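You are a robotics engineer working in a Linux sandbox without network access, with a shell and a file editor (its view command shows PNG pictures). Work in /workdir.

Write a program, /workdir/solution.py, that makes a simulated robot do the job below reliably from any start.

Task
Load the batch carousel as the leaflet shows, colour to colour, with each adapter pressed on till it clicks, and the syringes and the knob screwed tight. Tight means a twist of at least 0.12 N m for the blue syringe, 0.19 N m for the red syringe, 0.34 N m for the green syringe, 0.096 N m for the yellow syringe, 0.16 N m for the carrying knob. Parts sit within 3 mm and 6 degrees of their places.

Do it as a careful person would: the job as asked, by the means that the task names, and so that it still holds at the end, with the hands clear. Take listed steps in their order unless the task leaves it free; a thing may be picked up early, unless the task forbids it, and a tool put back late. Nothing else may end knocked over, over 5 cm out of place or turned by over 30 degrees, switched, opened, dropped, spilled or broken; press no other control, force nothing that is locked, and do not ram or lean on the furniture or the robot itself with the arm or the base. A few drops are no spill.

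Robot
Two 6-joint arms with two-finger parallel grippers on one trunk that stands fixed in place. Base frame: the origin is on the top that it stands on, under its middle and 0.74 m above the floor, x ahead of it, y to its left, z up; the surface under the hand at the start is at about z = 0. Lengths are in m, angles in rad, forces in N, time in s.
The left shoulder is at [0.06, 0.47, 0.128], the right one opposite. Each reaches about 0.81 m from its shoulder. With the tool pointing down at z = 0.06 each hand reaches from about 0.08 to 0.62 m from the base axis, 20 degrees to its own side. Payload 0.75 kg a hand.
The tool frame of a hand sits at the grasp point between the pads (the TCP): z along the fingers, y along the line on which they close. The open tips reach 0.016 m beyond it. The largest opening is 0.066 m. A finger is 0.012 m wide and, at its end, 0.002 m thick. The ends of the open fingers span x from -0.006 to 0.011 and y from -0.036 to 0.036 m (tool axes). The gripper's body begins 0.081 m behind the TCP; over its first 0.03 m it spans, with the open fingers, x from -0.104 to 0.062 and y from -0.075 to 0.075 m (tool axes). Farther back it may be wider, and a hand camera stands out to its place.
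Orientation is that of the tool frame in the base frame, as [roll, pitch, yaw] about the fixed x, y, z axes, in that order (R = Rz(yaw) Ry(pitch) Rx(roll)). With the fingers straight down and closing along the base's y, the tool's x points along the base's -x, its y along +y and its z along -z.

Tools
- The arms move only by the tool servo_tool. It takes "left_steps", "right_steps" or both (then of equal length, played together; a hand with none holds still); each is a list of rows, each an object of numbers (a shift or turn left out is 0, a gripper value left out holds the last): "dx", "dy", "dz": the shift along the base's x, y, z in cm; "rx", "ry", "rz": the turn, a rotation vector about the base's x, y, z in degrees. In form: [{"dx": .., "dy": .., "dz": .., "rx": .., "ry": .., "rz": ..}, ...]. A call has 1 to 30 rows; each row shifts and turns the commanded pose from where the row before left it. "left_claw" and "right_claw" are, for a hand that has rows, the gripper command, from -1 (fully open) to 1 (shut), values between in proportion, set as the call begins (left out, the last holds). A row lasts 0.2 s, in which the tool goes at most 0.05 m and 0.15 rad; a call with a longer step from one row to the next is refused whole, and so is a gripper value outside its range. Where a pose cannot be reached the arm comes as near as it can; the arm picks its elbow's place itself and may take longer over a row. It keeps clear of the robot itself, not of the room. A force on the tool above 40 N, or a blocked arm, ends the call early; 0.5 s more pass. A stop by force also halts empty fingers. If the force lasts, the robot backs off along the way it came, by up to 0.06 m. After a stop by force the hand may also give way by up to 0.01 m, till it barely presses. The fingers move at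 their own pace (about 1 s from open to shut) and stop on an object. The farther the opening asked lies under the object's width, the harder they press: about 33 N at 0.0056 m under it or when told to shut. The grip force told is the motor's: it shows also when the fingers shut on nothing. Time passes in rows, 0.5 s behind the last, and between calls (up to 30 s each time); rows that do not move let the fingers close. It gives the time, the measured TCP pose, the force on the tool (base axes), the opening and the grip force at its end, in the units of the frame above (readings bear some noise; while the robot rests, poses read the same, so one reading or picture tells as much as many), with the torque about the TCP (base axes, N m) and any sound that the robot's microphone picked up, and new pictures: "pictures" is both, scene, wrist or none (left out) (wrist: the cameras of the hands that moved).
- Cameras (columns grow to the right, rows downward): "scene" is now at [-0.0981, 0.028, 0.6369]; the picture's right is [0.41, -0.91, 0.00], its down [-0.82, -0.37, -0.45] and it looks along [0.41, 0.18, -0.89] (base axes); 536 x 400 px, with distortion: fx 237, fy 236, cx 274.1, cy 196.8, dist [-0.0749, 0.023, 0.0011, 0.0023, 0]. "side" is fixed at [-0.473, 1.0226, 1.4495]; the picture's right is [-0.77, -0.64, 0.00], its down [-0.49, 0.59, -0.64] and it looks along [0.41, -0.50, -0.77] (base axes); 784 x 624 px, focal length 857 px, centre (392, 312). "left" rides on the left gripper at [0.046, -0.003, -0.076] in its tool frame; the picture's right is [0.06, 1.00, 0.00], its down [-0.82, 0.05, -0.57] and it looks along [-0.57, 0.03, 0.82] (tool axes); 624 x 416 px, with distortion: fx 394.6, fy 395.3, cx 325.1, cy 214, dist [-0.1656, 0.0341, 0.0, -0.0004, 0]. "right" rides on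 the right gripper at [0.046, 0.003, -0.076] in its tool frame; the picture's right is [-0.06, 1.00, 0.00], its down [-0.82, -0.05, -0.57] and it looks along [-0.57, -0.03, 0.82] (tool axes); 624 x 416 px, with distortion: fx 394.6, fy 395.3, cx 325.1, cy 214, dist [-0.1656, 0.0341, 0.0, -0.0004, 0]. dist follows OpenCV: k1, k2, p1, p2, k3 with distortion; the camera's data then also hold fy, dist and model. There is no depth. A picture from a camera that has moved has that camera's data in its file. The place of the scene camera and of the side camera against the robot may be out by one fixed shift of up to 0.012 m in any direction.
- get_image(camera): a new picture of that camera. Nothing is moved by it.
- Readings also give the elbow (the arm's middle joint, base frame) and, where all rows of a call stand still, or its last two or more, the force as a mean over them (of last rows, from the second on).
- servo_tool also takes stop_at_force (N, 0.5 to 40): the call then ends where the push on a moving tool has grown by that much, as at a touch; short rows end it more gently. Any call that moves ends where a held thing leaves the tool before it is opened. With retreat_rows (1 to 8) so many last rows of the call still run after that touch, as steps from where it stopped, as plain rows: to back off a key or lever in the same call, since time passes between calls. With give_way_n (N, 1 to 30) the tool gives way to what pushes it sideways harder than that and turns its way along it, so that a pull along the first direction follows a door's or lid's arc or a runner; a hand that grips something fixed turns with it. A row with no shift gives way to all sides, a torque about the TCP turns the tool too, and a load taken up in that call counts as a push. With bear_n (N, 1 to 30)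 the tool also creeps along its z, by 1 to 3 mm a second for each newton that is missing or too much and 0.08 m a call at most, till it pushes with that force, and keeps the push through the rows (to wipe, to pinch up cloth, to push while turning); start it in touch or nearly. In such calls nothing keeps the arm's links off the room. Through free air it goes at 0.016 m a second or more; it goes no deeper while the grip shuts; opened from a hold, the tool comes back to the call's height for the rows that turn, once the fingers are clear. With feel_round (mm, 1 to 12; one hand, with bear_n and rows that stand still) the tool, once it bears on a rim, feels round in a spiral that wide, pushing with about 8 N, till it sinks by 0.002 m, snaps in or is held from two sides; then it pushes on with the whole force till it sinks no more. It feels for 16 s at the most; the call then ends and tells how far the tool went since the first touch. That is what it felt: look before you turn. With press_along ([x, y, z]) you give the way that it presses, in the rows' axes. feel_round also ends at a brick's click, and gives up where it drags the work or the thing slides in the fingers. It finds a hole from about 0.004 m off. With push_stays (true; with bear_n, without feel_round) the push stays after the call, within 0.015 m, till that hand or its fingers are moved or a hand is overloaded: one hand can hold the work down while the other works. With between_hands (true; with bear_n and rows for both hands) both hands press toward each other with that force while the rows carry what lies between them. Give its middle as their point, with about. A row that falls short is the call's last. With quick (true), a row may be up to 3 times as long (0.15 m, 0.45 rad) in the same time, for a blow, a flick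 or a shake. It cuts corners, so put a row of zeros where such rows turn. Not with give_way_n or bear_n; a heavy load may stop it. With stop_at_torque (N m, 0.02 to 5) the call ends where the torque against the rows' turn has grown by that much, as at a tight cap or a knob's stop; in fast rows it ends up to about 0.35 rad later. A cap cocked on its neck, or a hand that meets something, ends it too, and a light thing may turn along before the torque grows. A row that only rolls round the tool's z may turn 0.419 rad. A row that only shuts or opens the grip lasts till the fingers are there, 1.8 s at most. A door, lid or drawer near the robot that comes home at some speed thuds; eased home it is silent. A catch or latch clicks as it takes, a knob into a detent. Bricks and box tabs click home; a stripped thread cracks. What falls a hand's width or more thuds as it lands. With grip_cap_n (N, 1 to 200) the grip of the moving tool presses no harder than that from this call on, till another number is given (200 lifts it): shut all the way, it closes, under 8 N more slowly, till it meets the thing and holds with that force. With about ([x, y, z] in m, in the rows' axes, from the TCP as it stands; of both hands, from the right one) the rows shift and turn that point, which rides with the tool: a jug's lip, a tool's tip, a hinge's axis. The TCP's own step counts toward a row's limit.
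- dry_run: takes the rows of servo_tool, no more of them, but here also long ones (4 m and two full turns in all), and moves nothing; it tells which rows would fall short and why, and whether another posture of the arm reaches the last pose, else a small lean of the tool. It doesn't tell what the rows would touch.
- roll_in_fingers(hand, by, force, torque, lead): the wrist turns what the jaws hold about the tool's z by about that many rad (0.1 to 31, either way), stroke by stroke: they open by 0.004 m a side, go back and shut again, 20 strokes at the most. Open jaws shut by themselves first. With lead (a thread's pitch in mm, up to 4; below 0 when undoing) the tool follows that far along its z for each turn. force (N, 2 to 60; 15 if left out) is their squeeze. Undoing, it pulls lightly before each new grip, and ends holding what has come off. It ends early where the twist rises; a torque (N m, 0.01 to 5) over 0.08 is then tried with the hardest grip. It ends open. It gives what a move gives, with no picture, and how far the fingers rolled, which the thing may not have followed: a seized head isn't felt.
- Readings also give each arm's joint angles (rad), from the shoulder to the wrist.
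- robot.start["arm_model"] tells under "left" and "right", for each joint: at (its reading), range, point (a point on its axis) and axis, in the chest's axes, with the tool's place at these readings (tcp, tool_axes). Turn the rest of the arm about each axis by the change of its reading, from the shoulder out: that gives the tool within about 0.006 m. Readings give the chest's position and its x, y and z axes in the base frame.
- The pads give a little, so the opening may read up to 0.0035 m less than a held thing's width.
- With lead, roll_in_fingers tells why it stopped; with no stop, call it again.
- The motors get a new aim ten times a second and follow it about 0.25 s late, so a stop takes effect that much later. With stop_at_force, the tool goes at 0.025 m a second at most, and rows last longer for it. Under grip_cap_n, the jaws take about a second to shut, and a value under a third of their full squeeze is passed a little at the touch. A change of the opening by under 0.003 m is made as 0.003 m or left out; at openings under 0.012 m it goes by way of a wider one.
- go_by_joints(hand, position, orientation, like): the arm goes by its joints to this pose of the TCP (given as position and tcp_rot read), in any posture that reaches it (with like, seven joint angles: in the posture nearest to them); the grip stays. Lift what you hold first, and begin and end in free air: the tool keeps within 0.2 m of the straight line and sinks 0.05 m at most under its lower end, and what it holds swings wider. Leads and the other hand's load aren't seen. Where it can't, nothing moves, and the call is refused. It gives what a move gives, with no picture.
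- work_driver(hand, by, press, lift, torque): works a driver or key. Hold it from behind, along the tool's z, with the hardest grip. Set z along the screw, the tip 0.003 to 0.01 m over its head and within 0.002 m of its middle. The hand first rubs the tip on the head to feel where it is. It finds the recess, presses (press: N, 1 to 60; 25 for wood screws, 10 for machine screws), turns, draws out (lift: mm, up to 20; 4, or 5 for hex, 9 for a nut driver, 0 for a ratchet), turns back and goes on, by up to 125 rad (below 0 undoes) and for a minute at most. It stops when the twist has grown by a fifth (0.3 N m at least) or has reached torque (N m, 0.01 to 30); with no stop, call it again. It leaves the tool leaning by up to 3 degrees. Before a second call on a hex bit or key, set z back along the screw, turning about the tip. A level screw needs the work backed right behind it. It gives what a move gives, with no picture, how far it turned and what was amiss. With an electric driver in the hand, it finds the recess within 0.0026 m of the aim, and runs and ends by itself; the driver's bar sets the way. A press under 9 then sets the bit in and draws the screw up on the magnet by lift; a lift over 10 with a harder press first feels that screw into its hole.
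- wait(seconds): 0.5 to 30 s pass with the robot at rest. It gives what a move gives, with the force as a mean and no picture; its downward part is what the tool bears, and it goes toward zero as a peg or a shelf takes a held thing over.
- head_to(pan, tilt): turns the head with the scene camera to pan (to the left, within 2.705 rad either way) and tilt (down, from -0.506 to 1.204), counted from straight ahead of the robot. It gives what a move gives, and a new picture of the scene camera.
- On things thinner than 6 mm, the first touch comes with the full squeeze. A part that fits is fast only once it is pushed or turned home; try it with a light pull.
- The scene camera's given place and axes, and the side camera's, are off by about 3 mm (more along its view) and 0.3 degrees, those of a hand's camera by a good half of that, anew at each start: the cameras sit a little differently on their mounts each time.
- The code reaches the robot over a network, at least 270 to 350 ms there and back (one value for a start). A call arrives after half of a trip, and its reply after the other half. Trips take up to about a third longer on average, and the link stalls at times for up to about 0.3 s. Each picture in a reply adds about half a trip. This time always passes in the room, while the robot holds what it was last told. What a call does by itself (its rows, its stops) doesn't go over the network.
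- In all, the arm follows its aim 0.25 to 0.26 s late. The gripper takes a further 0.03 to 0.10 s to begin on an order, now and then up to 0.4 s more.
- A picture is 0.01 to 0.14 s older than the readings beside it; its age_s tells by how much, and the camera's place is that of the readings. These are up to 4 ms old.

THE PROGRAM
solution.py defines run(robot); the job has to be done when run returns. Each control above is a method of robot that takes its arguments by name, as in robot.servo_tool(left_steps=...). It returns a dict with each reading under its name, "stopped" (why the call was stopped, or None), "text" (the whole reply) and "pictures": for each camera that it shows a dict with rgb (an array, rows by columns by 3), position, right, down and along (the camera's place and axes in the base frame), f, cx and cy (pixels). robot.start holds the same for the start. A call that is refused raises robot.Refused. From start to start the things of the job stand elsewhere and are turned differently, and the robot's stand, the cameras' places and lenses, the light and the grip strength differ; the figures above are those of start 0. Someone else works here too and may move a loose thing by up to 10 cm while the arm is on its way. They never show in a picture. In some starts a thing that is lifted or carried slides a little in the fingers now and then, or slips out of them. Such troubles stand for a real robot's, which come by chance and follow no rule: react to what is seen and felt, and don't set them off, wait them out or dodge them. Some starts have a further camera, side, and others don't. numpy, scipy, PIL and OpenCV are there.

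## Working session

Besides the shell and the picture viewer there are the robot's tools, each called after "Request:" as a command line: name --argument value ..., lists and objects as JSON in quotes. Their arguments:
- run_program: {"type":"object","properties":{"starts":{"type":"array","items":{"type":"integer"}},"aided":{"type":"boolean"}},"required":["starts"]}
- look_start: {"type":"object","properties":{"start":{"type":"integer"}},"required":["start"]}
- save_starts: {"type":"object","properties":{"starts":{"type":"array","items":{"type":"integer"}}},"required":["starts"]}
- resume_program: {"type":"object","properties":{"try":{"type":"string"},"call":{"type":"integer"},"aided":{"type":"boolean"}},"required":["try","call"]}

Start 0 reads:
time: 0.0
left_position: [0.3121, 0.4422, 0.2462]
left_tcp_rot: [3.138, -0.012, -3.142]
left_contact_force: [0.5, -0.4, 0.6]
left_ft_torque: [0.0, 0.0, -0.01]
left_width: 0.066
left_grasp_force: 0.1
left_joint angles: [0.112, -0.337, 0.0, 1.859, -0.002, 1.635, 0.11]
left_elbow: [0.0166, 0.4751, 0.431]
right_position: [0.2889, 0.009, 0.2137]
right_tcp_rot: [-3.128, -0.007, -3.14]
right_contact_force: [0.2, 0.7, 0.1]
right_ft_torque: [-0.09, 0.04, 0.04]
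right_width: 0.066
right_grasp_force: 0.2
right_joint angles: [1.124, 0.855, 0.0, 0.255, 0.002, 2.049, 1.122]
right_elbow: [0.1748, -0.2311, 0.2798]
chest position: [0.0001, -0.0, 0.128]
chest axes: [[1.0, 0.0, 0.0], [0.0, 1.0, 0.0], [0.0, 0.0, 1.0]]
head pan, tilt: [0.426, 1.108]
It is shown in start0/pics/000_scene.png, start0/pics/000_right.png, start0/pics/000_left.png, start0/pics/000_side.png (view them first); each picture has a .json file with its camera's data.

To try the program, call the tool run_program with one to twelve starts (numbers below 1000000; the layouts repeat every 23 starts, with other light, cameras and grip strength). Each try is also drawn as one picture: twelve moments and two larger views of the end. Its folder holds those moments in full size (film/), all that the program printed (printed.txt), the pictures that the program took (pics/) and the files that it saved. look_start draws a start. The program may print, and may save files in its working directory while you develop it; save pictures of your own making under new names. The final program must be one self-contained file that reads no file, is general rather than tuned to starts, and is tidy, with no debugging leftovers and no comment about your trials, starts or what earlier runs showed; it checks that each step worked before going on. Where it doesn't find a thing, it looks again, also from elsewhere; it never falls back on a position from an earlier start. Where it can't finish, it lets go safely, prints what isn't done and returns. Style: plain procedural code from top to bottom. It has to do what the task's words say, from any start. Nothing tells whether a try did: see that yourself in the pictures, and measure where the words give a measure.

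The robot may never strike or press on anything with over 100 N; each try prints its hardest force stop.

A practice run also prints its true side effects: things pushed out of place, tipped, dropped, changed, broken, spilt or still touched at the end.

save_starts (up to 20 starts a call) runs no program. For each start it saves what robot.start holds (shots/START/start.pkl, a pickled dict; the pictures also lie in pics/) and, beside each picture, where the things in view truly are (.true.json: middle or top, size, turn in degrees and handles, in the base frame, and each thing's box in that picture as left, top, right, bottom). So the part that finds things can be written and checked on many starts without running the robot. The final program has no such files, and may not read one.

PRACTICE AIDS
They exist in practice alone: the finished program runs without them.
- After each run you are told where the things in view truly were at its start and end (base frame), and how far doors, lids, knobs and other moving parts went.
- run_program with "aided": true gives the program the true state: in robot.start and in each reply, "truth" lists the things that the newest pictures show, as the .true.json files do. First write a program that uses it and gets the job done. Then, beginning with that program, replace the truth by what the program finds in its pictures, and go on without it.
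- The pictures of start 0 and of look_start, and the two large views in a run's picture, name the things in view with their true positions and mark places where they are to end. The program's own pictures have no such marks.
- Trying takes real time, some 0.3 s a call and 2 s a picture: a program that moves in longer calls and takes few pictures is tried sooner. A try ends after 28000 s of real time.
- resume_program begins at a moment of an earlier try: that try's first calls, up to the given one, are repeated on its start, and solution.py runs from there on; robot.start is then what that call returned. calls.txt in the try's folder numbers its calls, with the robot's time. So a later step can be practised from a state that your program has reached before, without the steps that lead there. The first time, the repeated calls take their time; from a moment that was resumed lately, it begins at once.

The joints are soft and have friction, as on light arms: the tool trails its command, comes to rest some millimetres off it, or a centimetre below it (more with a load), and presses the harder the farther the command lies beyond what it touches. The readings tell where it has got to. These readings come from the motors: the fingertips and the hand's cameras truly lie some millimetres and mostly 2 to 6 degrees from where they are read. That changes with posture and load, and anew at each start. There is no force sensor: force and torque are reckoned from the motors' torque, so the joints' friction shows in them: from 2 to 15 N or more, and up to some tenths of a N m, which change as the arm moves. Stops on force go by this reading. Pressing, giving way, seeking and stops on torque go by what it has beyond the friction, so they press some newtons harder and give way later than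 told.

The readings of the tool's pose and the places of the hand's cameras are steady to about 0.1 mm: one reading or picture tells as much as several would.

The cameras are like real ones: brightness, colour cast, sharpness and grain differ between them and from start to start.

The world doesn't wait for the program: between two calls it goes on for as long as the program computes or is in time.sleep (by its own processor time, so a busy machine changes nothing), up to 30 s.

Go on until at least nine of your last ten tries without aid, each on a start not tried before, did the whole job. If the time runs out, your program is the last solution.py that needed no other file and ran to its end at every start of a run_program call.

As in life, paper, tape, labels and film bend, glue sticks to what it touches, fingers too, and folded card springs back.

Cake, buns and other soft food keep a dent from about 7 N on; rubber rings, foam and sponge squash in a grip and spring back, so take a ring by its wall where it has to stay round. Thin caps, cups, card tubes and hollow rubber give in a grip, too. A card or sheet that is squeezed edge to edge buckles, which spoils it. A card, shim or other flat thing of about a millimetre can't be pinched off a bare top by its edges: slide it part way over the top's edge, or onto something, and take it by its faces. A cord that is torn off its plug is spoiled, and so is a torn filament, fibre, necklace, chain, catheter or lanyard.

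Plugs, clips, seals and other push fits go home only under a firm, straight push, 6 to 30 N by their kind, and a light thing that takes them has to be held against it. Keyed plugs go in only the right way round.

```bash
cd /workdir; ls -laR . | head -60; nproc; free -g; python3 -c "import sys, numpy, scipy, cv2, PIL; print(sys.version, numpy.__version__, scipy.__version__, cv2.__version__, PIL.__version__)"; pip list 2>/dev/null
```

```text
.:
total 16
drwxr-xr-x  4 agent agent 4096 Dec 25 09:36 .
drwxr-xr-x 22 root  root  4096 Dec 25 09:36 ..
drwxr-xr-x  2 agent agent 4096 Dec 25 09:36 pics
drwxr-xr-x  3 agent agent 4096 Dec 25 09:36 start0

./pics:
total 8
drwxr-xr-x 2 agent agent 4096 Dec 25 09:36 .
drwxr-xr-x 4 agent agent 4096 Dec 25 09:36 ..

./start0:
total 12
drwxr-xr-x 3 agent agent 4096 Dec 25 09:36 .
drwxr-xr-x 4 agent agent 4096 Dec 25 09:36 ..
drwxr-xr-x 2 agent agent 4096 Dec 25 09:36 pics

./start0/pics:
total 1672
drwxr-xr-x 2 agent agent   4096 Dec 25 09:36 .
drwxr-xr-x 3 agent agent   4096 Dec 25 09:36 ..
-rw-r--r-- 1 agent agent    274 Jan  1  1970 000_left.json
-rw-r--r-- 1 agent agent 314862 Jan  1  1970 000_left.png
-rw-r--r-- 1 agent agent    274 Jan  1  1970 000_right.json
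-rw-r--r-- 1 agent agent 365962 Jan  1  1970 000_right.png
-rw-r--r-- 1 agent agent    275 Jan  1  1970 000_scene.json
-rw-r--r-- 1 agent agent 292128 Jan  1  1970 000_scene.png
-rw-r--r-- 1 agent agent    199 Jan  1  1970 000_side.json
-rw-r--r-- 1 agent agent 707936 Jan  1  1970 000_side.png
2
               total        used        free      shared  buff/cache   available
Mem:               3           0           3           0           0           3
Swap:              0           0           0
3.13.15 (main, Aug  5 2026, 12:25:43) [GCC 15.3.0] 2.3.5 1.16.1 4.12.0 12.3.0
```

View /workdir/start0/pics/000_scene.png

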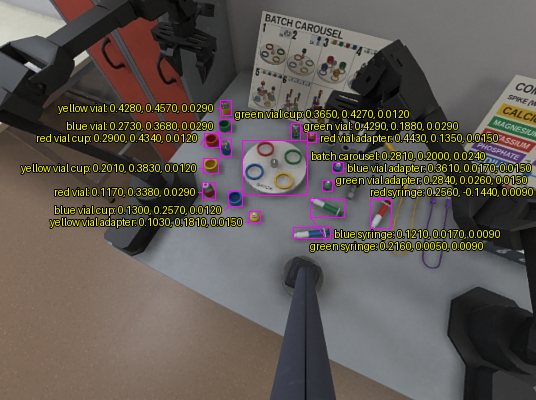

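View /workdir/start0/pics/000_right.png

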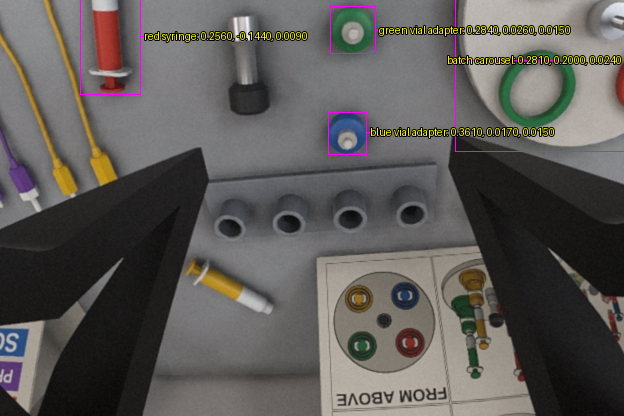

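View /workdir/start0/pics/000_left.png

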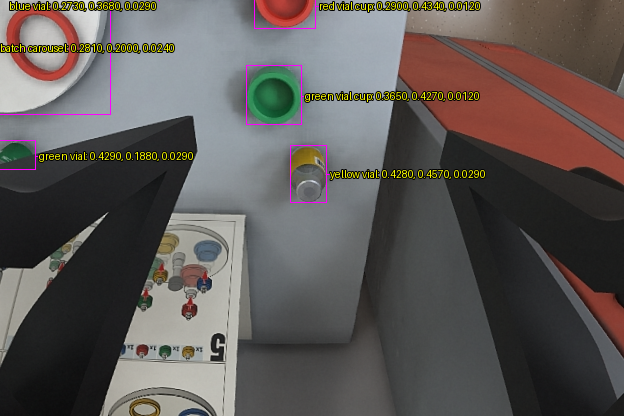

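View /workdir/start0/pics/000_side.png

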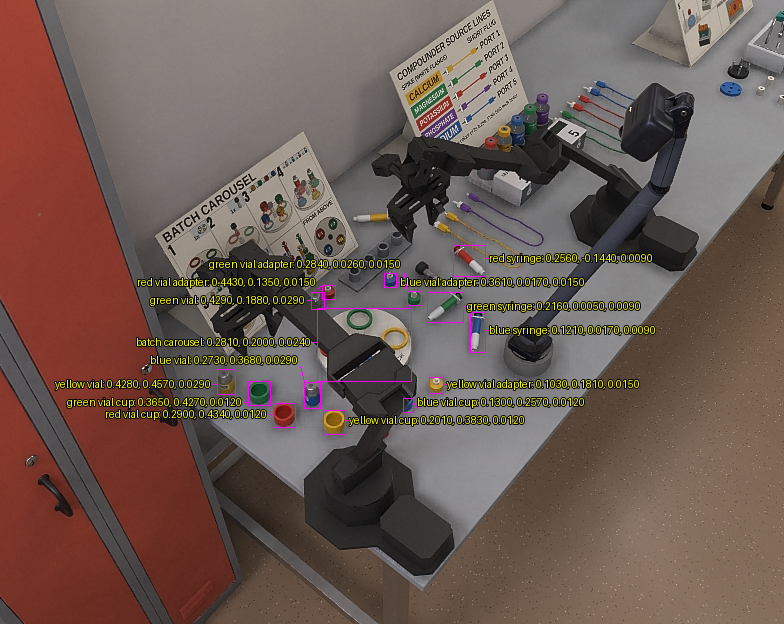

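Request:
save_starts --starts '[0,1,2,3,4,5,6,7,8,9,10,11]'

```text
shots/0: start.pkl, pics/000_scene.true.json, pics/000_right.true.json, pics/000_left.true.json, pics/000_side.true.json
shots/1: start.pkl, pics/000_scene.true.json, pics/000_right.true.json, pics/000_left.true.json, pics/000_side.true.json
shots/2: start.pkl, pics/000_scene.true.json, pics/000_right.true.json, pics/000_left.true.json, pics/000_side.true.json
shots/3: start.pkl, pics/000_scene.true.json, pics/000_right.true.json, pics/000_left.true.json, pics/000_side.true.json
shots/4: start.pkl, pics/000_scene.true.json, pics/000_right.true.json, pics/000_left.true.json, pics/000_side.true.json
shots/5: start.pkl, pics/000_scene.true.json, pics/000_right.true.json, pics/000_left.true.json, pics/000_side.true.json
shots/6: start.pkl, pics/000_scene.true.json, pics/000_right.true.json, pics/000_left.true.json, pics/000_side.true.json
shots/7: start.pkl, pics/000_scene.true.json, pics/000_right.true.json, pics/000_left.true.json, pics/000_side.true.json
shots/8: start.pkl, pics/000_scene.true.json, pics/000_right.true.json, pics/000_left.true.json, pics/000_side.true.json
shots/9: start.pkl, pics/000_scene.true.json, pics/000_right.true.json, pics/000_left.true.json, pics/000_side.true.json
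shots/10: start.pkl, pics/000_scene.true.json, pics/000_right.true.json, pics/000_left.true.json, pics/000_side.true.json
shots/11: start.pkl, pics/000_scene.true.json, pics/000_right.true.json, pics/000_left.true.json, pics/000_side.true.json
```

```bash
cd /workdir; cat start0/pics/*.json; ls -R shots | head -40
```

```text
{"position": [0.2669, 0.4397, 0.3222], "right": [-0.0597, 0.9982, 0.0058], "down": [0.8235, 0.0459, 0.5654], "along": [0.5641, 0.0386, -0.8248], "f": 394.6, "cx": 325.1, "cy": 214.0, "fy": 395.3, "dist": [-0.1656, 0.0341, 0.0, -0.0004, 0], "model": "radial", "age_s": 0.102}{"position": [0.2429, 0.0124, 0.2905], "right": [0.0566, 0.9984, -0.0132], "down": [0.8205, -0.0389, 0.5703], "along": [0.5688, -0.0432, -0.8213], "f": 394.6, "cx": 325.1, "cy": 214.0, "fy": 395.3, "dist": [-0.1656, 0.0341, 0.0, -0.0004, 0], "model": "radial", "age_s": 0.1}{"position": [-0.0981, 0.028, 0.6369], "right": [0.4127, -0.9108, 0.0], "down": [-0.8151, -0.3694, -0.4463], "along": [0.4065, 0.1842, -0.8949], "f": 237.0, "cx": 274.1, "cy": 196.8, "fy": 236.0, "dist": [-0.0749, 0.023, 0.0011, 0.0023, 0], "model": "radial", "age_s": 0.104}{"position": [-0.473, 1.0226, 1.4495], "right": [-0.7707, -0.6372, 0.0], "down": [-0.4879, 0.5901, -0.6432], "along": [0.4098, -0.4957, -0.7657], "f": 857.2, "cx": 392.0, "cy": 312.0, "age_s": 0.078}shots:
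0
1
10
11
2
3
4
5
6
7
8
9

shots/0:
pics
start.pkl

shots/0/pics:
000_left.json
000_left.png
000_left.true.json
000_right.json
000_right.png
000_right.true.json
000_scene.json
000_scene.png
000_scene.true.json
000_side.json
000_side.png
000_side.true.json

shots/1:
pics
start.pkl

shots/1/pics:
000_left.json
000_left.png
000_left.true.json
```

```bash
cd /workdir; cat shots/0/pics/000_side.true.json; echo; cat shots/0/pics/000_right.true.json; echo; python3 -c "
import pickle
s=pickle.load(open('shots/0/start.pkl','rb'))
for k,v in s.items():
    if k=='pictures':
        for c,p in v.items(): print(c,{a:(b.shape if a=='rgb' else b) for a,b in p.items()})
    else: print(k,':',v)
"
```

```text
{"time_s": 0.0, "things": [{"name": "batch carousel", "centre": [0.281, 0.2, 0.024], "size": [0.2, 0.2, 0.048], "yaw": -86.0, "tilt": 0, "foot_top_z": [0.0, 0.048], "box": [317, 308, 411, 381]}, {"name": "blue vial cup", "centre": [0.13, 0.257, 0.012], "size": [0.042, 0.042, 0.024], "yaw": 11.0, "tilt": 0, "foot_top_z": [0.0, 0.024], "box": [403, 398, 413, 412]}, {"name": "blue vial", "centre": [0.273, 0.368, 0.029], "size": [0.03, 0.03, 0.057], "yaw": 28.0, "tilt": 0, "foot_top_z": [0.0, 0.057], "box": [304, 382, 320, 408]}, {"name": "red vial cup", "centre": [0.29, 0.434, 0.012], "size": [0.042, 0.042, 0.024], "yaw": 121.0, "tilt": 0, "foot_top_z": [0.0, 0.024], "box": [273, 403, 295, 427]}, {"name": "red vial", "centre": [0.117, 0.338, 0.029], "size": [0.03, 0.03, 0.057], "yaw": 58.0, "tilt": 0, "foot_top_z": [0.0, 0.057]}, {"name": "green vial cup", "centre": [0.365, 0.427, 0.012], "size": [0.042, 0.042, 0.024], "yaw": -92.0, "tilt": 0, "foot_top_z": [0.0, 0.024], "box": [248, 381, 270, 405]}, {"name": "green vial", "centre": [0.429, 0.188, 0.029], "size": [0.03, 0.03, 0.057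], "yaw": -177.0, "tilt": 0, "foot_top_z": [0.0, 0.057], "box": [311, 292, 324, 309]}, {"name": "yellow vial cup", "centre": [0.201, 0.383, 0.012], "size": [0.042, 0.042, 0.024], "yaw": 151.0, "tilt": 0, "foot_top_z": [0.0, 0.024], "box": [323, 410, 345, 434]}, {"name": "yellow vial", "centre": [0.428, 0.457, 0.029], "size": [0.03, 0.03, 0.057], "yaw": 85.0, "tilt": 0, "foot_top_z": [0.0, 0.057], "box": [217, 369, 235, 394]}, {"name": "blue vial adapter", "centre": [0.361, 0.017, 0.015], "size": [0.029, 0.029, 0.029], "yaw": 75.0, "tilt": 0, "foot_top_z": [0.0, 0.029], "box": [384, 273, 396, 287]}, {"name": "blue syringe", "centre": [0.121, 0.017, 0.009], "size": [0.03, 0.019, 0.098], "yaw": 30.0, "tilt": 89, "foot_top_z": [-0.001, 0.019], "box": [470, 312, 485, 352]}, {"name": "red vial adapter", "centre": [0.443, 0.135, 0.015], "size": [0.029, 0.029, 0.029], "yaw": 169.0, "tilt": 0, "foot_top_z": [0.0, 0.029], "box": [322, 285, 335, 299]}, {"name": "red syringe", "centre": [0.256, -0.144, 0.009], "size": [0.03, 0.019, 0.098], "yaw": 76.0, "tilt": 89, "foot_top_z": [-0.001, 0.019], "box": [453, 245, 485, 276]}, {"name": "green vial adapter", "centre": [0.284, 0.026, 0.015], "size": [0.029, 0.029, 0.029], "yaw": -8.0, "tilt": 0, "foot_top_z": [0.0, 0.029], "box": [407, 291, 421, 305]}, {"name": "green syringe", "centre": [0.216, 0.005, 0.009], "size": [0.03, 0.019, 0.098], "yaw": -6.0, "tilt": 89, "foot_top_z": [-0.001, 0.019], "box": [427, 292, 463, 322]}, {"name": "yellow vial adapter", "centre": [0.103, 0.181, 0.015], "size": [0.029, 0.029, 0.029], "yaw": 83.0, "tilt": 0, "foot_top_z": [0.0, 0.029], "box": [429, 377, 443, 393]}]}
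{"time_s": 0.0, "things": [{"name": "batch carousel", "centre": [0.281, 0.2, 0.024], "size": [0.2, 0.2, 0.048], "yaw": -86.0, "tilt": 0, "foot_top_z": [0.0, 0.048], "box": [455, -25, 665, 151]}, {"name": "blue vial cup", "centre": [0.13, 0.257, 0.012], "size": [0.042, 0.042, 0.024], "yaw": 11.0, "tilt": 0, "foot_top_z": [0.0, 0.024]}, {"name": "blue vial", "centre": [0.273, 0.368, 0.029], "size": [0.03, 0.03, 0.057], "yaw": 28.0, "tilt": 0, "foot_top_z": [0.0, 0.057]}, {"name": "red vial cup", "centre": [0.29, 0.434, 0.012], "size": [0.042, 0.042, 0.024], "yaw": 121.0, "tilt": 0, "foot_top_z": [0.0, 0.024]}, {"name": "red vial", "centre": [0.117, 0.338, 0.029], "size": [0.03, 0.03, 0.057], "yaw": 58.0, "tilt": 0, "foot_top_z": [0.0, 0.057]}, {"name": "green vial cup", "centre": [0.365, 0.427, 0.012], "size": [0.042, 0.042, 0.024], "yaw": -92.0, "tilt": 0, "foot_top_z": [0.0, 0.024]}, {"name": "green vial", "centre": [0.429, 0.188, 0.029], "size": [0.03, 0.03, 0.057], "yaw": -177.0, "tilt": 0, "foot_top_z": [0.0, 0.057]}, {"name": "yellow vial cup", "centre": [0.201, 0.383, 0.012], "size": [0.042, 0.042, 0.024], "yaw": 151.0, "tilt": 0, "foot_top_z": [0.0, 0.024]}, {"name": "yellow vial", "centre": [0.428, 0.457, 0.029], "size": [0.03, 0.03, 0.057], "yaw": 85.0, "tilt": 0, "foot_top_z": [0.0, 0.057]}, {"name": "blue vial adapter", "centre": [0.361, 0.017, 0.015], "size": [0.029, 0.029, 0.029], "yaw": 75.0, "tilt": 0, "foot_top_z": [0.0, 0.029], "box": [328, 112, 366, 154]}, {"name": "blue syringe", "centre": [0.121, 0.017, 0.009], "size": [0.03, 0.019, 0.098], "yaw": 30.0, "tilt": 89, "foot_top_z": [-0.001, 0.019]}, {"name": "red vial adapter", "centre": [0.443, 0.135, 0.015], "size": [0.029, 0.029, 0.029], "yaw": 169.0, "tilt": 0, "foot_top_z": [0.0, 0.029]}, {"name": "red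 syringe", "centre": [0.256, -0.144, 0.009], "size": [0.03, 0.019, 0.098], "yaw": 76.0, "tilt": 89, "foot_top_z": [-0.001, 0.019], "box": [80, -21, 140, 94]}, {"name": "green vial adapter", "centre": [0.284, 0.026, 0.015], "size": [0.029, 0.029, 0.029], "yaw": -8.0, "tilt": 0, "foot_top_z": [0.0, 0.029], "box": [330, 6, 375, 53]}, {"name": "green syringe", "centre": [0.216, 0.005, 0.009], "size": [0.03, 0.019, 0.098], "yaw": -6.0, "tilt": 89, "foot_top_z": [-0.001, 0.019]}, {"name": "yellow vial adapter", "centre": [0.103, 0.181, 0.015], "size": [0.029, 0.029, 0.029], "yaw": 83.0, "tilt": 0, "foot_top_z": [0.0, 0.029]}]}
stopped : None
text : time: 0.0
left_position: [0.3121, 0.4422, 0.2462]
left_tcp_rot: [3.138, -0.012, -3.142]
left_contact_force: [0.5, -0.4, 0.6]
left_ft_torque: [0.0, 0.0, -0.01]
left_width: 0.066
left_grasp_force: 0.1
left_joint angles: [0.112, -0.337, 0.0, 1.859, -0.002, 1.635, 0.11]
left_elbow: [0.0166, 0.4751, 0.431]
right_position: [0.2889, 0.009, 0.2137]
right_tcp_rot: [-3.128, -0.007, -3.14]
right_contact_force: [0.2, 0.7, 0.1]
right_ft_torque: [-0.09, 0.04, 0.04]
right_width: 0.066
right_grasp_force: 0.2
right_joint angles: [1.124, 0.855, 0.0, 0.255, 0.002, 2.049, 1.122]
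right_elbow: [0.1748, -0.2311, 0.2798]
chest position: [0.0001, -0.0, 0.128]
chest axes: [[1.0, 0.0, 0.0], [0.0, 1.0, 0.0], [0.0, 0.0, 1.0]]
head pan, tilt: [0.426, 1.108]
time : 0.0
left_position : [0.3121, 0.4422, 0.2462]
left_tcp_rot : [3.138, -0.012, -3.142]
left_contact_force : [0.5, -0.4, 0.6]
left_ft_torque : [0.0, 0.0, -0.01]
left_width : 0.066
left_grasp_force : 0.1
left_joint angles : [0.112, -0.337, 0.0, 1.859, -0.002, 1.635, 0.11]
left_elbow : [0.0166, 0.4751, 0.431]
right_position : [0.2889, 0.009, 0.2137]
right_tcp_rot : [-3.128, -0.007, -3.14]
right_contact_force : [0.2, 0.7, 0.1]
right_ft_torque : [-0.09, 0.04, 0.04]
right_width : 0.066
right_grasp_force : 0.2
right_joint angles : [1.124, 0.855, 0.0, 0.255, 0.002, 2.049, 1.122]
right_elbow : [0.1748, -0.2311, 0.2798]
chest position : [0.0001, -0.0, 0.128]
chest axes : [[1.0, 0.0, 0.0], [0.0, 1.0, 0.0], [0.0, 0.0, 1.0]]
head pan, tilt : [0.426, 1.108]
scene {'position': array([-0.0981,  0.028 ,  0.6369]), 'right': array([ 0.4127, -0.9108,  0.    ]), 'down': array([-0.8151, -0.3694, -0.4463]), 'along': array([ 0.4065,  0.1842, -0.8949]), 'f': 237.0, 'cx': 274.1, 'cy': 196.8, 'fy': 236.0, 'dist': array([-0.0749,  0.023 ,  0.0011,  0.0023,  0.    ]), 'model': 'radial', 'age_s': 0.104, 'rgb': (400, 536, 3)}
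right {'position': array([0.2429, 0.0124, 0.2905]), 'right': array([ 0.0566,  0.9984, -0.0132]), 'down': array([ 0.8205, -0.0389,  0.5703]), 'along': array([ 0.5688, -0.0432, -0.8213]), 'f': 394.6, 'cx': 325.1, 'cy': 214.0, 'fy': 395.3, 'dist': array([-0.1656,  0.0341,  0.    , -0.0004,  0.    ]), 'model': 'radial', 'age_s': 0.1, 'rgb': (416, 624, 3)}
left {'position': array([0.2669, 0.4397, 0.3222]), 'right': array([-0.0597,  0.9982,  0.0058]), 'down': array([0.8235, 0.0459, 0.5654]), 'along': array([ 0.5641,  0.0386, -0.8248]), 'f': 394.6, 'cx': 325.1, 'cy': 214.0, 'fy': 395.3, 'dist': array([-0.1656,  0.0341,  0.    , -0.0004,  0.    ]), 'model': 'radial', 'age_s': 0.102, 'rgb': (416, 624, 3)}
side {'position': array([-0.473 ,  1.0226,  1.4495]), 'right': array([-0.7707, -0.6372,  0.    ]), 'down': array([-0.4879,  0.5901, -0.6432]), 'along': array([ 0.4098, -0.4957, -0.7657]), 'f': 857.2, 'cx': 392.0, 'cy': 312.0, 'age_s': 0.078, 'rgb': (624, 784, 3)}
arm_model : {'left': {'at': [0.11135, -0.33772, 0.0, 1.8586, -0.00192, 1.63485, 0.10978], 'range': [[-3.05433, 3.05433], [-1.81514, 1.22173], [0.0, 0.0], [0.03491, 3.10669], [-3.05433, 3.05433], [-1.8326, 2.19911], [-3.05433, 3.05433]], 'point': [[0.06, 0.47, -0.048], [0.06, 0.47, 0.0], [0.06, 0.47, 0.0], [0.0171, 0.4748, 0.3028], [0.2156, 0.4526, 0.3128], [0.3148, 0.4415, 0.3178], [0.3134, 0.4419, 0.2131]], 'axis': [[0.0, 0.0, -1.0], [0.1111, 0.9938, 0.0], [0.0, 0.0, 0.0], [0.1111, 0.9938, 0.0], [-0.9926, 0.111, -0.0499], [0.111, 0.9938, 0.002], [0.0139, -0.0036, 0.9999]], 'slides': [False, False, False, False, False, False, False], 'tcp': [0.3122, 0.4422, 0.1181], 'tool_axes': [[-0.9999, 0.0007, 0.0131], [0.0007, 1.0, 0.0036], [-0.0131, 0.0036, -0.9999]]}, 'right': {'at': [1.12434, 0.85539, 0.0, 0.25395, 0.0014, 2.04867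, 1.12172], 'range': [[-3.05433, 3.05433], [-1.81514, 1.22173], [0.0, 0.0], [0.03491, 3.10669], [-3.05433, 3.05433], [-1.8326, 2.19911], [-3.05433, 3.05433]], 'point': [[0.06, -0.47, -0.048], [0.06, -0.47, 0.0], [0.06, -0.47, 0.0], [0.1746, -0.2305, 0.1519], [0.2519, -0.069, 0.2409], [0.2906, 0.0118, 0.2854], [0.2897, 0.0103, 0.1807]], 'axis': [[0.0, 0.0, 1.0], [-0.902, 0.4317, 0.0], [0.0, 0.0, 0.0], [-0.902, 0.4317, 0.0], [0.3866, 0.8077, 0.4452], [-0.9023, 0.4312, 0.0012], [-0.0082, -0.0143, -0.9999]], 'slides': [False, False, False, False, False, False, False], 'tcp': [0.289, 0.0089, 0.0857], 'tool_axes': [[-1.0, -0.0025, 0.0074], [-0.0026, 0.9999, -0.0143], [-0.0074, -0.0143, -0.9999]]}}
```

Request:
save_starts --starts '[12,13,14,15,16,17,18,19,20,21,22]'

```text
shots/12: start.pkl, pics/000_scene.true.json, pics/000_right.true.json, pics/000_left.true.json, pics/000_side.true.json
shots/13: start.pkl, pics/000_scene.true.json, pics/000_right.true.json, pics/000_left.true.json, pics/000_side.true.json
shots/14: start.pkl, pics/000_scene.true.json, pics/000_right.true.json, pics/000_left.true.json, pics/000_side.true.json
shots/15: start.pkl, pics/000_scene.true.json, pics/000_right.true.json, pics/000_left.true.json, pics/000_side.true.json
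shots/16: start.pkl, pics/000_scene.true.json, pics/000_right.true.json, pics/000_left.true.json, pics/000_side.true.json
shots/17: start.pkl, pics/000_scene.true.json, pics/000_right.true.json, pics/000_left.true.json, pics/000_side.true.json
shots/18: start.pkl, pics/000_scene.true.json, pics/000_right.true.json, pics/000_left.true.json, pics/000_side.true.json
shots/19: start.pkl, pics/000_scene.true.json, pics/000_right.true.json, pics/000_left.true.json, pics/000_side.true.json
shots/20: start.pkl, pics/000_scene.true.json, pics/000_right.true.json, pics/000_left.true.json, pics/000_side.true.json
shots/21: start.pkl, pics/000_scene.true.json, pics/000_right.true.json, pics/000_left.true.json, pics/000_side.true.json
shots/22: start.pkl, pics/000_scene.true.json, pics/000_right.true.json, pics/000_left.true.json, pics/000_side.true.json
```

```bash
cd /workdir; mkdir -p dev v; cat > dev/mont.py <<'E'
import pickle,sys,numpy as np,cv2,os
ims=[];
for s in range(23):
    st=pickle.load(open(f'shots/{s}/start.pkl','rb'))
    im=st['pictures']['scene']['rgb'][:,:,::-1].copy()
    cv2.putText(im,str(s)+' '+('side' if 'side' in st['pictures'] else ''),(5,390),0,0.8,(0,255,255),2)
    ims.append(im)
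    print(s,st['left_position'],st['right_position'],st['head pan, tilt'],st['pictures']['scene']['position'],st['pictures']['scene']['f'],st['pictures']['left']['f'],st['arm_model']['left']['point'][1],st['arm_model']['right']['point'][1],st['chest position'], st['pictures']['left']['rgb'].shape, st['pictures']['scene']['rgb'].shape)
ims=[cv2.resize(i,(536,400)) for i in ims]
ims.append(ims[0]*0)
for k in range(2):
    cv2.imwrite(f'v/m{k}.png',np.vstack([np.hstack(ims[k*12+r*3:k*12+r*3+3]) for r in range(4)]))
E
python3 dev/mont.py
```

```text
0 [0.3121, 0.4422, 0.2462] [0.2889, 0.009, 0.2137] [0.426, 1.108] [-0.0981  0.028   0.6369] 237.0 394.6 [0.06, 0.47, 0.0] [0.06, -0.47, 0.0] [0.0001, -0.0, 0.128] (416, 624, 3) (400, 536, 3)
1 [0.2663, 0.3232, 0.3472] [0.2887, 0.0062, 0.2133] [0.284, 0.925] [-0.082   0.0228  0.6506] 263.8 394.6 [0.06, 0.47, 0.0] [0.06, -0.47, 0.0] [0.0, 0.0001, 0.1282] (416, 624, 3) (400, 536, 3)
2 [0.359, 0.4335, 0.324] [0.3956, -0.4696, 0.2033] [0.291, 0.97] [-0.0851  0.0225  0.6469] 295.0 394.6 [0.06, 0.47, 0.0] [0.06, -0.47, 0.0] [-0.0, -0.0002, 0.1281] (416, 624, 3) (400, 536, 3)
3 [0.3073, 0.3741, 0.2743] [0.289, 0.0087, 0.2147] [0.44, 0.983] [-0.09    0.0329  0.6459] 280.5 394.6 [0.06, 0.47, 0.0] [0.06, -0.47, 0.0] [0.0, -0.0, 0.1279] (416, 624, 3) (400, 536, 3)
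4 [0.2869, 0.3873, 0.2603] [0.3956, -0.4704, 0.2035] [0.145, 1.152] [-0.0963  0.0093  0.634 ] 223.6 394.6 [0.06, 0.47, 0.0] [0.06, -0.47, 0.0] [0.0001, -0.0, 0.128] (416, 624, 3) (400, 536, 3)
5 [0.3146, 0.3686, 0.2661] [0.287, -0.0334, 0.2648] [0.185, 1.028] [-0.0872  0.0136  0.6426] 277.4 394.6 [0.06, 0.47, 0.0] [0.06, -0.47, 0.0] [-0.0002, 0.0001, 0.1281] (416, 624, 3) (400, 536, 3)
6 [0.2845, 0.3565, 0.3393] [0.3953, -0.4691, 0.2034] [0.424, 1.019] [-0.0919  0.0307  0.6432] 294.8 394.6 [0.06, 0.47, 0.0] [0.06, -0.47, 0.0] [-0.0, 0.0001, 0.1279] (416, 624, 3) (400, 536, 3)
7 [0.276, 0.4314, 0.2752] [0.396, -0.4694, 0.2036] [0.4, 1.007] [-0.0903  0.0295  0.6442] 287.0 394.6 [0.06, 0.47, 0.0] [0.06, -0.47, 0.0] [0.0, 0.0001, 0.1281] (416, 624, 3) (400, 536, 3)
8 [0.3654, 0.4653, 0.2831] [0.3954, -0.4697, 0.2031] [0.29, 1.059] [-0.0913  0.0206  0.6403] 297.7 394.6 [0.06, 0.47, 0.0] [0.06, -0.47, 0.0] [0.0001, 0.0002, 0.1278] (416, 624, 3) (400, 536, 3)
9 [0.307, 0.4308, 0.2764] [0.2892, 0.0086, 0.2154] [0.393, 0.895] [-0.0831  0.0319  0.653 ] 225.1 394.6 [0.06, 0.47, 0.0] [0.06, -0.47, 0.0] [0.0001, -0.0001, 0.1279] (416, 624, 3) (400, 536, 3)
10 [0.36, 0.3668, 0.252] [0.3957, -0.4699, 0.2036] [0.208, 0.962] [-0.0828  0.0162  0.6476] 298.1 394.6 [0.06, 0.47, 0.0] [0.06, -0.47, 0.0] [-0.0, 0.0002, 0.1279] (416, 624, 3) (400, 536, 3)
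11 [0.3051, 0.3406, 0.293] [0.3958, -0.4696, 0.2037] [0.36, 0.97] [-0.0868  0.0275  0.647 ] 238.9 394.6 [0.06, 0.47, 0.0] [0.06, -0.47, 0.0] [-0.0, 0.0, 0.1278] (416, 624, 3) (400, 536, 3)
12 [0.265, 0.3941, 0.2943] [0.3952, -0.4709, 0.2032] [0.421, 1.084] [-0.0962  0.0285  0.6385] 273.2 394.6 [0.06, 0.47, 0.0] [0.06, -0.47, 0.0] [0.0001, -0.0001, 0.128] (416, 624, 3) (400, 536, 3)
13 [0.3926, 0.4304, 0.2389] [0.3956, -0.4692, 0.2036] [0.52, 0.887] [-0.0872  0.0416  0.6537] 223.3 394.6 [0.06, 0.47, 0.0] [0.06, -0.47, 0.0] [-0.0001, -0.0001, 0.1281] (416, 624, 3) (400, 536, 3)
14 [0.4034, 0.4217, 0.2521] [0.3956, -0.4709, 0.2034] [0.384, 0.972] [-0.0875  0.0293  0.6469] 255.5 394.6 [0.06, 0.47, 0.0] [0.06, -0.47, 0.0] [-0.0, -0.0001, 0.1278] (416, 624, 3) (400, 536, 3)
15 [0.2692, 0.3204, 0.3376] [0.2891, -0.0019, 0.2141] [0.236, 0.991] [-0.0854  0.0179  0.6454] 262.8 394.6 [0.06, 0.47, 0.0] [0.06, -0.47, 0.0] [0.0001, -0.0001, 0.1282] (416, 624, 3) (400, 536, 3)
16 [0.3166, 0.3494, 0.2561] [0.395, -0.4711, 0.203] [0.414, 1.042] [-0.0931  0.0294  0.6416] 294.1 394.6 [0.06, 0.47, 0.0] [0.06, -0.47, 0.0] [0.0001, -0.0001, 0.1281] (416, 624, 3) (400, 536, 3)
17 [0.3377, 0.4622, 0.2653] [0.3956, -0.47, 0.2037] [0.504, 1.025] [-0.0949  0.0359  0.6428] 245.3 394.6 [0.06, 0.47, 0.0] [0.06, -0.47, 0.0] [0.0001, 0.0002, 0.1281] (416, 624, 3) (400, 536, 3)
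18 [0.353, 0.382, 0.28] [0.396, -0.4691, 0.2036] [0.255, 0.93] [-0.0816  0.0204  0.6502] 232.5 394.6 [0.06, 0.47, 0.0] [0.06, -0.47, 0.0] [-0.0, 0.0001, 0.1279] (416, 624, 3) (400, 536, 3)
19 [0.3862, 0.4062, 0.2739] [0.3954, -0.47, 0.2035] [0.222, 1.082] [-0.0917  0.0153  0.6387] 277.4 394.6 [0.06, 0.47, 0.0] [0.06, -0.47, 0.0] [0.0002, 0.0001, 0.128] (416, 624, 3) (400, 536, 3)
20 [0.3085, 0.2813, 0.2799] [0.3521, -0.0269, 0.2141] [0.204, 1.047] [-0.0889  0.0147  0.6411] 250.2 394.6 [0.06, 0.47, 0.0] [0.06, -0.47, 0.0] [0.0001, 0.0001, 0.128] (416, 624, 3) (400, 536, 3)
21 [0.3513, 0.3621, 0.2424] [0.3955, -0.4697, 0.2033] [0.503, 1.054] [-0.0968  0.0346  0.6406] 227.9 394.6 [0.06, 0.47, 0.0] [0.06, -0.47, 0.0] [0.0001, -0.0, 0.1281] (416, 624, 3) (400, 536, 3)
22 [0.2886, 0.3036, 0.3158] [0.2885, -0.0136, 0.2135] [0.204, 1.061] [-0.0899  0.0144  0.6402] 285.6 394.6 [0.06, 0.47, 0.0] [0.06, -0.47, 0.0] [0.0, -0.0, 0.1282] (416, 624, 3) (400, 536, 3)
```

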